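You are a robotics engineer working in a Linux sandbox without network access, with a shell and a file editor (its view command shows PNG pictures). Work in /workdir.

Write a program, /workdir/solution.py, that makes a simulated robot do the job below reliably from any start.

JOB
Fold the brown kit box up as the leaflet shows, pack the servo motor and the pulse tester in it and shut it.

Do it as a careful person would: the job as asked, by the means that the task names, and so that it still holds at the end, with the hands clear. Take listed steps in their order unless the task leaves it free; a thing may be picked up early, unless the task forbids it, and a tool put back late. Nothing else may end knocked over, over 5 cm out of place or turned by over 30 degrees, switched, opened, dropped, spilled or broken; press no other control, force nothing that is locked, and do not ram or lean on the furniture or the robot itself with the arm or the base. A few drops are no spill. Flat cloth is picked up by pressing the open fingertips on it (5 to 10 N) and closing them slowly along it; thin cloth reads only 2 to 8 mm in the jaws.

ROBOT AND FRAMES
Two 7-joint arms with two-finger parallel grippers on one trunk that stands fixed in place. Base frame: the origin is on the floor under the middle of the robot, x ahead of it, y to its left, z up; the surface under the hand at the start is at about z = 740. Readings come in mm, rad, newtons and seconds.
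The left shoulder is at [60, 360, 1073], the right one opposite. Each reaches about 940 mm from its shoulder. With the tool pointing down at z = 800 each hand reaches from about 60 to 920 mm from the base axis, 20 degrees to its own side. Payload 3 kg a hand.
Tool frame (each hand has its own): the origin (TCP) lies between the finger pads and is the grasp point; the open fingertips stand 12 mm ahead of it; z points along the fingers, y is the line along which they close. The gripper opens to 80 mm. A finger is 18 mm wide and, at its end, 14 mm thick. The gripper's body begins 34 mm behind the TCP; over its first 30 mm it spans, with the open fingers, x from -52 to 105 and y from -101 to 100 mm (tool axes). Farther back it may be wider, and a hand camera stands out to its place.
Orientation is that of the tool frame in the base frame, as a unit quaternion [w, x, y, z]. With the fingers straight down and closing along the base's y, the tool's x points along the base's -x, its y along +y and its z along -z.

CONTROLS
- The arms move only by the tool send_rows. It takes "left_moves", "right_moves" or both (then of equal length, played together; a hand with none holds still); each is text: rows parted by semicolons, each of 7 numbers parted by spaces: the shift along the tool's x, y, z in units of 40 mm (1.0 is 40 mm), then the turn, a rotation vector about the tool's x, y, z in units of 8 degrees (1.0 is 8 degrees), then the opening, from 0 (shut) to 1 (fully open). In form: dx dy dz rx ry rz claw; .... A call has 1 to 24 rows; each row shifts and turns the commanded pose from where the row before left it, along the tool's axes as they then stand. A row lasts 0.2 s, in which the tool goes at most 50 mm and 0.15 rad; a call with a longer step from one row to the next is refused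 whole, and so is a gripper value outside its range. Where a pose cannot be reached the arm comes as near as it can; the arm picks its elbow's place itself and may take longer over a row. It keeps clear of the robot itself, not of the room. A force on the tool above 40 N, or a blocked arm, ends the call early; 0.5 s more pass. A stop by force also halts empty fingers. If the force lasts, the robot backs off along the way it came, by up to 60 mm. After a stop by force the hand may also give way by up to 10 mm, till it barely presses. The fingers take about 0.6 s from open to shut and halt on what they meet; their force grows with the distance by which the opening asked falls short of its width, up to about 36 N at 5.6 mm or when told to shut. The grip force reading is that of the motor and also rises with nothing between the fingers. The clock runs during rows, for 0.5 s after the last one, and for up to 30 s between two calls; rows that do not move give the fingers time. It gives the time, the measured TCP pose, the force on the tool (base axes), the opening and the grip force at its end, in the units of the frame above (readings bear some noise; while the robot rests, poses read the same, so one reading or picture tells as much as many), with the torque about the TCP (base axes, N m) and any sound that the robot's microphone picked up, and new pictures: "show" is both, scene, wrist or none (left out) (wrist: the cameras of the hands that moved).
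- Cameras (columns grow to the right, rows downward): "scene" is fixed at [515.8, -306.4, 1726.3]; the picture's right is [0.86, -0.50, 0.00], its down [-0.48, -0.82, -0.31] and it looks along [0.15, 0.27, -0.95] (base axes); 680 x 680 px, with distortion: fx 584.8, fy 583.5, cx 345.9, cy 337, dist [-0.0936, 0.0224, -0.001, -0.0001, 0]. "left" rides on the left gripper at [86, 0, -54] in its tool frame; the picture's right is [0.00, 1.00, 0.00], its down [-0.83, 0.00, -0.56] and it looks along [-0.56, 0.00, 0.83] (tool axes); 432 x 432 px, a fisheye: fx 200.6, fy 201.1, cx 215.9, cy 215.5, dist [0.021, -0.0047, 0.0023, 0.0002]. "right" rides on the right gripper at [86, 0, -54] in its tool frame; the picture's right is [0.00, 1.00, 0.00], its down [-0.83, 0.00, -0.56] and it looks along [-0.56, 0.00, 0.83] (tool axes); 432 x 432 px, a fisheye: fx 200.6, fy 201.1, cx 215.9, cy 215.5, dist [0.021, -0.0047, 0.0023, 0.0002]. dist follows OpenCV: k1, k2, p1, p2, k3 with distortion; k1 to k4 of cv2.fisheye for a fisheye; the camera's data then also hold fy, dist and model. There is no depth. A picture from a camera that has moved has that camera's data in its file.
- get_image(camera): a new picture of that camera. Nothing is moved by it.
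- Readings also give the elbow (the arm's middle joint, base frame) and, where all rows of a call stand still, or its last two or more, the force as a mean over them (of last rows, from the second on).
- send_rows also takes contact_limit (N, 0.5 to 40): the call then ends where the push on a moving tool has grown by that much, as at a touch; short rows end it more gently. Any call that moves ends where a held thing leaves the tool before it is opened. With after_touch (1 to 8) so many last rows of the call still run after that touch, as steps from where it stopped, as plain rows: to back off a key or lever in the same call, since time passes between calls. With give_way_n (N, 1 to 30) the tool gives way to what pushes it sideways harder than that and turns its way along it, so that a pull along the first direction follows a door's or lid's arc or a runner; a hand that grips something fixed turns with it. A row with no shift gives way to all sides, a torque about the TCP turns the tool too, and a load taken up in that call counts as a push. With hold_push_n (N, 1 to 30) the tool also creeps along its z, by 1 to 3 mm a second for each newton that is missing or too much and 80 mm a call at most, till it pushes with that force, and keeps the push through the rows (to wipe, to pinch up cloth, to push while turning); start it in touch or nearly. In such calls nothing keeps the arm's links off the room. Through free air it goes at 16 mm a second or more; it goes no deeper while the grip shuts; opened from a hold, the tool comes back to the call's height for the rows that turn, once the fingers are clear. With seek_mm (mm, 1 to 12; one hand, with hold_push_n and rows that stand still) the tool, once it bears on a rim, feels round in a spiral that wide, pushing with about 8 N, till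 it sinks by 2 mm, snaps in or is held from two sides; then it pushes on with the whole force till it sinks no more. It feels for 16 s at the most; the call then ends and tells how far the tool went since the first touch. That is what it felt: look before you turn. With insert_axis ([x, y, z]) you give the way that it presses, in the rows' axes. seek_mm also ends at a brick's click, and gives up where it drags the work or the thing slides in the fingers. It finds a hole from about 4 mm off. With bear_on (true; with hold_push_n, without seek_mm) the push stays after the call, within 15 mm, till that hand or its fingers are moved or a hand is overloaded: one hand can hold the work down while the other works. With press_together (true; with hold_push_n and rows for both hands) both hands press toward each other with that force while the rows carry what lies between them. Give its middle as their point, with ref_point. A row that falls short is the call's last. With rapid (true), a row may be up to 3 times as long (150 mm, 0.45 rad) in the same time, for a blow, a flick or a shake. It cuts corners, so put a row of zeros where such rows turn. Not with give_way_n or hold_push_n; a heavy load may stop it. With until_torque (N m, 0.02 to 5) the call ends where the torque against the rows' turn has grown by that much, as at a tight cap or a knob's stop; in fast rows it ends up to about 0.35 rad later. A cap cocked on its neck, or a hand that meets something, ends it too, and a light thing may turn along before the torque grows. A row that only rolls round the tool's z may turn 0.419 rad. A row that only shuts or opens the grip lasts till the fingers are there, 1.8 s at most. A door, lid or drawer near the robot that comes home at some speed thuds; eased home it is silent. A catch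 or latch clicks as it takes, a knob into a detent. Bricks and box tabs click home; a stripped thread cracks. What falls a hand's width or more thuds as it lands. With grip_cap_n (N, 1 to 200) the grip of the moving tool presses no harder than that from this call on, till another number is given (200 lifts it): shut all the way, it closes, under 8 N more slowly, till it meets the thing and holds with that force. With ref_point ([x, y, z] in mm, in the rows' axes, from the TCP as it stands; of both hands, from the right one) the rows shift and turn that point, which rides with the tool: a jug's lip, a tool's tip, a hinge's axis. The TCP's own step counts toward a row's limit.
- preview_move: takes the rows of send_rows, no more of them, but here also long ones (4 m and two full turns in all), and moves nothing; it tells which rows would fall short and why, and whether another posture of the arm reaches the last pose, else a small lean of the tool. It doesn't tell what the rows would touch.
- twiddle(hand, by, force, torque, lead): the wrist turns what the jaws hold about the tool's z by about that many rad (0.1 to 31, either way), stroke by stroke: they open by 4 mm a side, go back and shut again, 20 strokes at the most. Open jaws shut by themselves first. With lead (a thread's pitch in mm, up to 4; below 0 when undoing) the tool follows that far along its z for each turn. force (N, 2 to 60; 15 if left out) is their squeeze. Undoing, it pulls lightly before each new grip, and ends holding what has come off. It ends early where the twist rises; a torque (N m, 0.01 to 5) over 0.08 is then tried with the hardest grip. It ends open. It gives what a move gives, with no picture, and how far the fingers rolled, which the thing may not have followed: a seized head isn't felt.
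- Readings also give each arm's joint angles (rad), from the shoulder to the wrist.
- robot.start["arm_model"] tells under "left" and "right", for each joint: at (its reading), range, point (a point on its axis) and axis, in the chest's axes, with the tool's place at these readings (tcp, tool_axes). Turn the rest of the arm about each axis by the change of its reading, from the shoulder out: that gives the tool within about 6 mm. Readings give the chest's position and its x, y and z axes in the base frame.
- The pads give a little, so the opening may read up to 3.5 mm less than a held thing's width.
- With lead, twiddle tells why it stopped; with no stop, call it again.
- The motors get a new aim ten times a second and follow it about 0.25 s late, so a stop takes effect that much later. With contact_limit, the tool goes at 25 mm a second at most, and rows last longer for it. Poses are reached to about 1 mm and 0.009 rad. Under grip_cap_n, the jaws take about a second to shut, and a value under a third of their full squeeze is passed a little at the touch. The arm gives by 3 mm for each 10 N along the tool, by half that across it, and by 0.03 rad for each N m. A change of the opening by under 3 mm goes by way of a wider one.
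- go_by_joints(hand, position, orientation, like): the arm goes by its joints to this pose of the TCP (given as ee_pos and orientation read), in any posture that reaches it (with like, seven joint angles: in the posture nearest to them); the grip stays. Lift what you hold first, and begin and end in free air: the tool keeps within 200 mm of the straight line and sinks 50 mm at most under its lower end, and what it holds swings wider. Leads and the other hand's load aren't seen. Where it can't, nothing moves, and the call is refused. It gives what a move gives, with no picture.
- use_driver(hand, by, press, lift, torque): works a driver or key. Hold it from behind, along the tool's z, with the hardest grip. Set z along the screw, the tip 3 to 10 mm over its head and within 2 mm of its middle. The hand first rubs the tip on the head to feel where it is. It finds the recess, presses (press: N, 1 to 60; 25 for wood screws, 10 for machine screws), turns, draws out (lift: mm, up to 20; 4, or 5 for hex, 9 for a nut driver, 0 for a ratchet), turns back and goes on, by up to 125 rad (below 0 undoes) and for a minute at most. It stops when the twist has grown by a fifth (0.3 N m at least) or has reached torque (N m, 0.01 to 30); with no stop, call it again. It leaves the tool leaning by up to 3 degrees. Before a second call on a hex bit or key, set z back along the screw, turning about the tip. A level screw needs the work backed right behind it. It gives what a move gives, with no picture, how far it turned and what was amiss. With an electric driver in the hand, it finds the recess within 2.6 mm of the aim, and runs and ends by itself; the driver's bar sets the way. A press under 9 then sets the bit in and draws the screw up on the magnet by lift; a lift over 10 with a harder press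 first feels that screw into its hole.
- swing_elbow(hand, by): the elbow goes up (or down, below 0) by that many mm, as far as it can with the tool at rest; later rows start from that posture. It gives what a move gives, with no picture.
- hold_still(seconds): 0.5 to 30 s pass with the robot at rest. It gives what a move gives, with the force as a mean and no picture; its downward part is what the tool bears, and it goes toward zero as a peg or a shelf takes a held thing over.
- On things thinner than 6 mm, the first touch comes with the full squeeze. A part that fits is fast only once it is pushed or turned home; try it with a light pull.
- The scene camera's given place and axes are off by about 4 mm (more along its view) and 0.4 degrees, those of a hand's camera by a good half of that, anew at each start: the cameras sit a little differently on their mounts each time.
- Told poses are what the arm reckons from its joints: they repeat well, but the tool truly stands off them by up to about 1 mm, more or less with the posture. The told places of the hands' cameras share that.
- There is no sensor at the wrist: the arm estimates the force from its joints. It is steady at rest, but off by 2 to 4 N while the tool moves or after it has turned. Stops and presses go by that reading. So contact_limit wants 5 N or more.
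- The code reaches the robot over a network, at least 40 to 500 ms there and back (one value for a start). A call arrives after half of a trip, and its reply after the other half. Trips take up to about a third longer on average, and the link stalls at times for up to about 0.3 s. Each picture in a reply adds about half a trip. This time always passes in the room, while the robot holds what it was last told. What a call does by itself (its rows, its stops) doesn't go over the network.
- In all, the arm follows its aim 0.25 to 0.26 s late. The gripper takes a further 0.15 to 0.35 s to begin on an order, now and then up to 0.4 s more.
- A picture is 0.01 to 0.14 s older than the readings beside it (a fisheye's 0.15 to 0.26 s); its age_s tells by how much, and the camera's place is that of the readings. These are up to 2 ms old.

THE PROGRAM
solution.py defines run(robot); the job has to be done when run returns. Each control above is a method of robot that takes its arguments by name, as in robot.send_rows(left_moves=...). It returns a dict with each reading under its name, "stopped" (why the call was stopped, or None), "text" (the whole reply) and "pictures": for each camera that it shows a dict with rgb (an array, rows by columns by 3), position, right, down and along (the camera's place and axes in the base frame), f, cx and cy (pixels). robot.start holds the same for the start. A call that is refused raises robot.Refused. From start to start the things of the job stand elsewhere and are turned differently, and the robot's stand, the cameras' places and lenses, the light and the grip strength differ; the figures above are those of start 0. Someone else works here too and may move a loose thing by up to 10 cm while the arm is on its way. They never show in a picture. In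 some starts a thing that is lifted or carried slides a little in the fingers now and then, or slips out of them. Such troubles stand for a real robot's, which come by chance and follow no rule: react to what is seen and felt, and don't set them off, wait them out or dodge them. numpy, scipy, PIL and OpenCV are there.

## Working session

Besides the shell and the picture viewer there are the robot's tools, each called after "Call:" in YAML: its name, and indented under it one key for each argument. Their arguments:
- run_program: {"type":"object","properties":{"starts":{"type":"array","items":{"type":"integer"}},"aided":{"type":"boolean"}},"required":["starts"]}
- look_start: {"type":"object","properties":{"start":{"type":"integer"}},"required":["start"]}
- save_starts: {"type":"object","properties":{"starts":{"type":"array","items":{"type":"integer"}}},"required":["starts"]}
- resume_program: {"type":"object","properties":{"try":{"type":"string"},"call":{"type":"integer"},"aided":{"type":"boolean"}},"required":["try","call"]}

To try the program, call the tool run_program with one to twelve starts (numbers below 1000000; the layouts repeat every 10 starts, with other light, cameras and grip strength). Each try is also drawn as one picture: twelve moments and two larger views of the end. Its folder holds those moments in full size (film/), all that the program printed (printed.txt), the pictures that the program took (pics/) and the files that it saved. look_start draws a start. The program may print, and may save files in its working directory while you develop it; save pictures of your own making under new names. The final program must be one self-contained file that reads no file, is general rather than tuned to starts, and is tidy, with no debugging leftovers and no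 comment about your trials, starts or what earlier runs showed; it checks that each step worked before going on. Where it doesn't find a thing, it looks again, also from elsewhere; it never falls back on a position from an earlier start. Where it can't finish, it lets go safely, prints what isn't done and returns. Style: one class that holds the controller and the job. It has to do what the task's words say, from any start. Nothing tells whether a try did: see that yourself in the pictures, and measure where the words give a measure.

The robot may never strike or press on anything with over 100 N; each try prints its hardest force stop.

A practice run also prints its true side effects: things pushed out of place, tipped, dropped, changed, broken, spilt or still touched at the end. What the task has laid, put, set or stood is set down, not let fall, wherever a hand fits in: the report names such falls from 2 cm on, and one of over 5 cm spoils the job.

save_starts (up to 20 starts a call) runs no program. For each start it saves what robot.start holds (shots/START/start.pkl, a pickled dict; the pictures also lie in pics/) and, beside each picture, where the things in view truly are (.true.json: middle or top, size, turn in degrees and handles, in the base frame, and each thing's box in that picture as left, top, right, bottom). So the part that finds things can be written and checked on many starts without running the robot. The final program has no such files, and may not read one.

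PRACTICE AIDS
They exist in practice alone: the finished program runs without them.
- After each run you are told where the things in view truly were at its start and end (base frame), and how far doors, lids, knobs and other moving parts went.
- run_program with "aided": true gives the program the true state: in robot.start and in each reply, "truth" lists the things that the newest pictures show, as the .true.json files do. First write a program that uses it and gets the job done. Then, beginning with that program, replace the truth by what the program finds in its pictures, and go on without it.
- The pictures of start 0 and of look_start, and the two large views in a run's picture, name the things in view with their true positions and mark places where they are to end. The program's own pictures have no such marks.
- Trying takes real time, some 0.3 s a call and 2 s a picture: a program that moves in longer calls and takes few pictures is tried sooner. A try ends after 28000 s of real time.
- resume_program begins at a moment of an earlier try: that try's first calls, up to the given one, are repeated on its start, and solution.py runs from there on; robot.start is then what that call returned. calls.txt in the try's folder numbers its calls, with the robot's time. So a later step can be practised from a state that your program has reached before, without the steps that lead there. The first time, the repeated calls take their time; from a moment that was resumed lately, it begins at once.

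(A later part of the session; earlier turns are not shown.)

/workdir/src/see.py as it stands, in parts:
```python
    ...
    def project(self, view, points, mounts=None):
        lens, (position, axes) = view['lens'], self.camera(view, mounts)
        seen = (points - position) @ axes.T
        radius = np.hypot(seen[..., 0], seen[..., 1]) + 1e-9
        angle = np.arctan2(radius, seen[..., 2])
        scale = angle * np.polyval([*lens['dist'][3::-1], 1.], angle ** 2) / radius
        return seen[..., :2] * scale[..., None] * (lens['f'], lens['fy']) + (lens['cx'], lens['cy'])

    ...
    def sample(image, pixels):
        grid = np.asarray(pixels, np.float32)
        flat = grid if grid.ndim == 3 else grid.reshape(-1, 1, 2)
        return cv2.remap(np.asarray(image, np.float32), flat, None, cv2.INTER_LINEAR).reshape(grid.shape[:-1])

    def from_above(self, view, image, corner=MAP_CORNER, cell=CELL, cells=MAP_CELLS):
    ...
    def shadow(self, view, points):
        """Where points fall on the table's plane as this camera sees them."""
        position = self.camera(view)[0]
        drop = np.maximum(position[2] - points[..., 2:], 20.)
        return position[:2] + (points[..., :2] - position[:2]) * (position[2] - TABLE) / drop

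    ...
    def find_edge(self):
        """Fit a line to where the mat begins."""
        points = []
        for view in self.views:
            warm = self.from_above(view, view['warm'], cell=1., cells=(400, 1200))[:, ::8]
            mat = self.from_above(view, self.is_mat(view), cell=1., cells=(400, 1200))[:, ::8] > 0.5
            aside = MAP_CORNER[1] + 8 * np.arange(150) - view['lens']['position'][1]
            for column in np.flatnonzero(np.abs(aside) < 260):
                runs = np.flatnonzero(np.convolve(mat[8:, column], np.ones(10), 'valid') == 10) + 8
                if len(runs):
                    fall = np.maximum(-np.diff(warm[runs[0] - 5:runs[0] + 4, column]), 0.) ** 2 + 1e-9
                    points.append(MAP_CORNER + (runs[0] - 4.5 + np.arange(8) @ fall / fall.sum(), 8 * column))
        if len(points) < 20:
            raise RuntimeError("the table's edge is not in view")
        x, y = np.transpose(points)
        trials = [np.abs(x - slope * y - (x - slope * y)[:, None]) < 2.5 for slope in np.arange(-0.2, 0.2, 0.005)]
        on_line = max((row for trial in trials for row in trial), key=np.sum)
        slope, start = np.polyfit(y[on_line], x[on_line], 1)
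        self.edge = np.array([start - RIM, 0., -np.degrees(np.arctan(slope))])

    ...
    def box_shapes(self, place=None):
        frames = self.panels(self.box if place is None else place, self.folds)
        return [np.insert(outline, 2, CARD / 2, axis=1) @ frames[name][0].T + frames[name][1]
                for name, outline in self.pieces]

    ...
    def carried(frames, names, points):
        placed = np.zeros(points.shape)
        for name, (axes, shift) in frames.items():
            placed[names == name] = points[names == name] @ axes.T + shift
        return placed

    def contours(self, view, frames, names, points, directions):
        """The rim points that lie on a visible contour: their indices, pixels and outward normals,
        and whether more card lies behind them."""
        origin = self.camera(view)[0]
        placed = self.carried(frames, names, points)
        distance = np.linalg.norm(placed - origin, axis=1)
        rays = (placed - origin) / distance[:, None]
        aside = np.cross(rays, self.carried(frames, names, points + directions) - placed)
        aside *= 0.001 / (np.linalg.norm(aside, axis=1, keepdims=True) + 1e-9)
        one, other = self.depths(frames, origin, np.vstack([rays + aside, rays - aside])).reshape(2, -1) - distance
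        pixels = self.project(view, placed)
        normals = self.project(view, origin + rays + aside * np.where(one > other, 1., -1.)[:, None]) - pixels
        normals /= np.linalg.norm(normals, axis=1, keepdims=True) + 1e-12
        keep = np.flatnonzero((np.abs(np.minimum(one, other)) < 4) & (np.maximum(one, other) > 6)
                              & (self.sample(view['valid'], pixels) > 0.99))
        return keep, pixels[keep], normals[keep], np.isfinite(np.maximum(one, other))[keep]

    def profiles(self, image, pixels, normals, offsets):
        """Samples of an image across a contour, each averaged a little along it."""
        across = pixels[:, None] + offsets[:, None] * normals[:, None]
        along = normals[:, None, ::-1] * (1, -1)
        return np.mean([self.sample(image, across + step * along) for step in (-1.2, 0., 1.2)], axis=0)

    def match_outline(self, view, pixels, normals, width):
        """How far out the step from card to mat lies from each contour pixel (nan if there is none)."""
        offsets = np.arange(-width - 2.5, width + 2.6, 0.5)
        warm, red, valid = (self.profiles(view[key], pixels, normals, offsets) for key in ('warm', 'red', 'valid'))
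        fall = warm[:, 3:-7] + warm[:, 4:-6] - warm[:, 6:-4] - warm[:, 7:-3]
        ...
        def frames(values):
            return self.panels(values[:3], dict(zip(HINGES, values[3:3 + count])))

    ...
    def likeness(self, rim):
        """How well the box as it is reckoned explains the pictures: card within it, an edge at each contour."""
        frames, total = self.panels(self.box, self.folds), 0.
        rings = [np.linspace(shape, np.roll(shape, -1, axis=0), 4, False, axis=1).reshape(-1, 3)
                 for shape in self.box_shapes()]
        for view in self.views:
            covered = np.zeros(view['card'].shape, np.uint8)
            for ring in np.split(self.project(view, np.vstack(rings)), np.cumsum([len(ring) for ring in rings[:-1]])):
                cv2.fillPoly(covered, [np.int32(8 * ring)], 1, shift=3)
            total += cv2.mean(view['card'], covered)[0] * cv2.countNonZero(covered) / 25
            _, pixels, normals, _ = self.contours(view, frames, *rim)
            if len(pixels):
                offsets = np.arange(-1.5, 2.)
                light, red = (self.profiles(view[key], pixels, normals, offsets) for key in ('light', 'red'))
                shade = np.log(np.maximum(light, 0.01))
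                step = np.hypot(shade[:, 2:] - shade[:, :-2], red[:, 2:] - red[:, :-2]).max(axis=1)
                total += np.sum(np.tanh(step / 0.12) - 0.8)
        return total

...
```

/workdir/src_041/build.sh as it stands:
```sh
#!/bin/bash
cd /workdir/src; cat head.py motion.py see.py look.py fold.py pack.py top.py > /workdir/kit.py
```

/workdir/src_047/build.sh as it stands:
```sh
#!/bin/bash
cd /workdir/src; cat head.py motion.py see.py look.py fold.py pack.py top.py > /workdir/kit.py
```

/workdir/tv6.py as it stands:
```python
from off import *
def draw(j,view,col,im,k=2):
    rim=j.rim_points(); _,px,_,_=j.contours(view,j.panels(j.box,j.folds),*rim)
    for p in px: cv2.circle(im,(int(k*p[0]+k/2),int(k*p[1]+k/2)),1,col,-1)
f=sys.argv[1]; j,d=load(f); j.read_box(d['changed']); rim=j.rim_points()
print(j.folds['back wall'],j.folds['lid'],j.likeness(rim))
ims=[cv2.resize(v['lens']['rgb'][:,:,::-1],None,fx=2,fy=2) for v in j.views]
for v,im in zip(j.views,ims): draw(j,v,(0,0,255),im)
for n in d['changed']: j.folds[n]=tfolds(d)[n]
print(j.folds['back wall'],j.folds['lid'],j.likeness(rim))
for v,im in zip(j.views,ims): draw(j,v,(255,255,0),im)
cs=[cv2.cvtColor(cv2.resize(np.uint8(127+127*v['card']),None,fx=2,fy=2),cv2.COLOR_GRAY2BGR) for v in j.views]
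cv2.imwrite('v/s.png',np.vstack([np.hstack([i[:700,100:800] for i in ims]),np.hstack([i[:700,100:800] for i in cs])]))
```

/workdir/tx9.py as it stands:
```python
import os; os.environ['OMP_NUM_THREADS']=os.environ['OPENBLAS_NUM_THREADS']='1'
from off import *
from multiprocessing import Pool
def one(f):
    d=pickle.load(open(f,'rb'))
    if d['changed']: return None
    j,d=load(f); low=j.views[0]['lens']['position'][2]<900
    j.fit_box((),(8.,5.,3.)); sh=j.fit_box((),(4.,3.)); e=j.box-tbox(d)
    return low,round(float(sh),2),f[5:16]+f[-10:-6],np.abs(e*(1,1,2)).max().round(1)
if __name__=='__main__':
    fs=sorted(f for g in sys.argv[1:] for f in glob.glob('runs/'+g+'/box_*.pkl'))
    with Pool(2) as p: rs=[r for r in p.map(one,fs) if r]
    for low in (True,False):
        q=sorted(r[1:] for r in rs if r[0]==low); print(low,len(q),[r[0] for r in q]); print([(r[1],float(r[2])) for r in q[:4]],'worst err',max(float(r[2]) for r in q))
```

View /workdir/v/s.png

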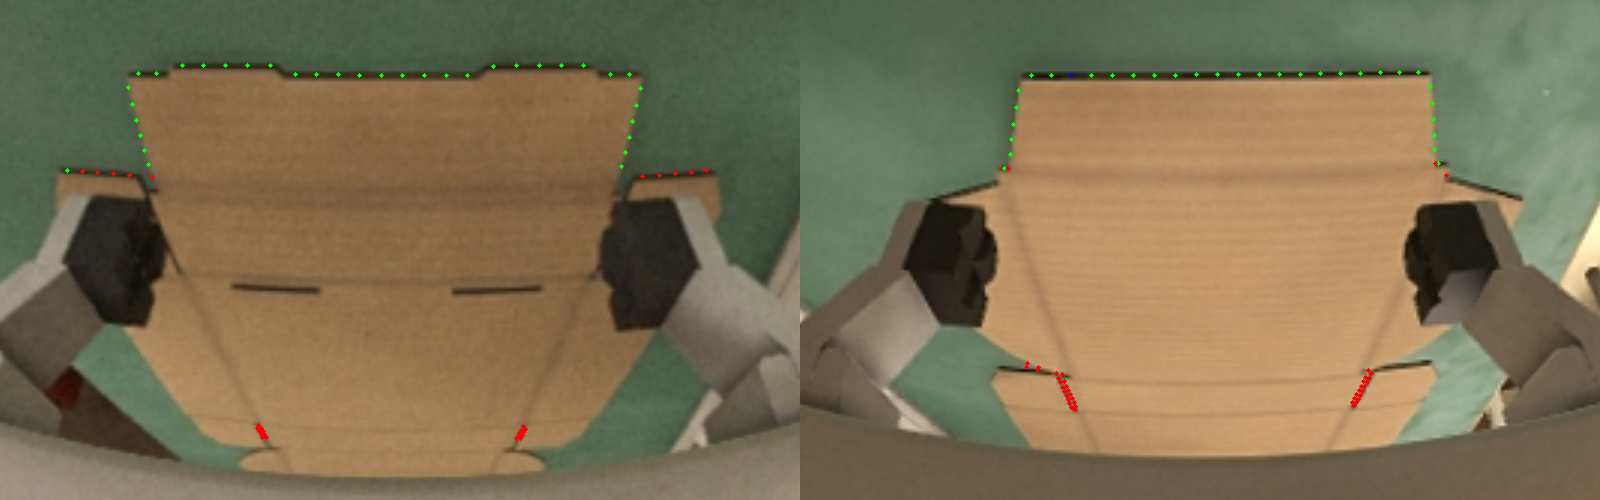

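```bash
cd /workdir; python - <<'E'
p='src/see.py'; s=open(p).read()
s=s.replace('''        """The rim points that lie on a visible contour: their indices, pixels and outward normals,
        and whether more card lies behind them."""''','''        """The rim points that lie on a visible contour: their indices, pixels and outward normals."""''')
s=s.replace('''        return keep, pixels[keep], normals[keep], np.isfinite(np.maximum(one, other))[keep]
''','''        return keep, pixels[keep], normals[keep]

    def silhouettes(self):
        """For each view, the pixels that the box covers."""
        rings = [np.linspace(shape, np.roll(shape, -1, axis=0), 4, False, axis=1).reshape(-1, 3)
                 for shape in self.box_shapes()]
        for view in self.views:
            covered = np.zeros(view['card'].shape, np.uint8)
            for ring in np.split(self.project(view, np.vstack(rings)), np.cumsum([len(ring) for ring in rings[:-1]])):
                cv2.fillPoly(covered, [np.int32(8 * ring)], 1, shift=3)
            yield view, covered
''')
s=s.replace('''            for view in self.views:
                keep, pixels, normals, backed = self.contours(view, frames(state), *rim)
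                on_table = self.shadow(view, self.carried(frames(state), *rim[:2])[keep])[:, 0] > self.edge[0] + 15
                keep, pixels, normals = (array[on_table & ~backed] for array in (keep, pixels, normals))
''','''            for view, covered in self.silhouettes():
                keep, pixels, normals = self.contours(view, frames(state), *rim)
                on_table = self.shadow(view, self.carried(frames(state), *rim[:2])[keep])[:, 0] > self.edge[0] + 15
                keep, pixels, normals = keep[on_table], pixels[on_table], normals[on_table]
                if len(keep):
                    by_mat = self.sample(covered, pixels + 2.5 * normals) < 0.5
                    keep, pixels, normals = keep[by_mat], pixels[by_mat], normals[by_mat]
''')
s=s.replace('''        rings = [np.linspace(shape, np.roll(shape, -1, axis=0), 4, False, axis=1).reshape(-1, 3)
                 for shape in self.box_shapes()]
        for view in self.views:
            covered = np.zeros(view['card'].shape, np.uint8)
            for ring in np.split(self.project(view, np.vstack(rings)), np.cumsum([len(ring) for ring in rings[:-1]])):
                cv2.fillPoly(covered, [np.int32(8 * ring)], 1, shift=3)
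            total +=''','''        for view, covered in self.silhouettes():
            total +=''')
s=s.replace("_, pixels, normals, _ = self.contours","_, pixels, normals = self.contours")
# empty samples
s=s.replace('''                keep, pixels, normals = keep[on_table], pixels[on_table], normals[on_table]
                if len(keep):
                    by_mat = self.sample(covered, pixels + 2.5 * normals) < 0.5
                    keep, pixels, normals = keep[by_mat], pixels[by_mat], normals[by_mat]
''','''                by_mat = on_table & (self.sample(covered, pixels + 2.5 * normals) < 0.5)
                keep, pixels, normals = keep[by_mat], pixels[by_mat], normals[by_mat]
''')
s=s.replace('''        grid = np.asarray(pixels, np.float32)
        flat =''','''        grid = np.asarray(pixels, np.float32)
        if not grid.size:
            return grid[..., 0]
        flat =''')
open(p,'w').write(s)
E
sed -i 's/_,px,_,_=j.contours/_,px,_=j.contours/' tv6.py; src/build.sh; python tx9.py '04[137]*'; GAIN=190 CAST=0.1 BLUR=1 python tx9.py '047_start6[6-9]'
```

```text
True 30 [0.77, 0.78, 0.78, 0.8, 0.8, 0.8, 0.8, 0.8, 0.81, 0.81, 0.82, 0.82, 0.82, 0.82, 0.83, 0.84, 0.84, 0.86, 0.86, 0.87, 0.88, 0.88, 0.89, 0.89, 0.89, 0.9, 0.9, 0.91, 0.91, 0.93]
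[('043_start590024', 0.9), ('041_start370024', 0.7), ('043_start500010', 1.0), ('041_start310022', 0.5)] worst err 1.6
False 127 [0.46, 0.47, 0.48, 0.48, 0.48, 0.72, 0.77, 0.78, 0.79, 0.79, 0.8, 0.81, 0.81, 0.81, 0.82, 0.82, 0.83, 0.83, 0.83, 0.83, 0.84, 0.84, 0.84, 0.84, 0.84, 0.85, 0.85, 0.85, 0.85, 0.86, 0.86, 0.87, 0.87, 0.87, 0.87, 0.87, 0.87, 0.87, 0.88, 0.88, 0.88, 0.88, 0.88, 0.88, 0.89, 0.89, 0.89, 0.89, 0.89, 0.89, 0.89, 0.9, 0.9, 0.9, 0.9, 0.9, 0.9, 0.9, 0.91, 0.91, 0.91, 0.91, 0.91, 0.91, 0.92, 0.92, 0.92, 0.92, 0.92, 0.92, 0.92, 0.92, 0.92, 0.92, 0.93, 0.93, 0.93, 0.93, 0.93, 0.93, 0.94, 0.94, 0.94, 0.94, 0.94, 0.94, 0.94, 0.94, 0.94, 0.94, 0.94, 0.94, 0.94, 0.95, 0.95, 0.95, 0.95, 0.95, 0.95, 0.95, 0.95, 0.95, 0.95, 0.96, 0.96, 0.96, 0.96, 0.96, 0.96, 0.97, 0.97, 0.97, 0.97, 0.97, 0.97, 0.97, 0.97, 0.97, 0.97, 0.97, 0.97, 0.97, 0.97, 0.97, 0.98, 0.98, 0.98]
[('047_start620246', 1.3), ('047_start620230', 1.7), ('047_start620262', 1.3), ('047_start620278', 0.8)] worst err 2.2
True 4 [0.48, 0.53, 0.6, 0.82]
[('047_start660022', 1.2), ('047_start680012', 1.1), ('047_start670024', 0.5), ('047_start690024', 0.9)] worst err 1.2
False 14 [0.79, 0.79, 0.82, 0.84, 0.87, 0.88, 0.9, 0.9, 0.91, 0.91, 0.92, 0.93, 0.93, 0.96]
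[('047_start690202', 1.3), ('047_start690210', 1.1), ('047_start660037', 0.6), ('047_start680025', 0.7)] worst err 1.3
```

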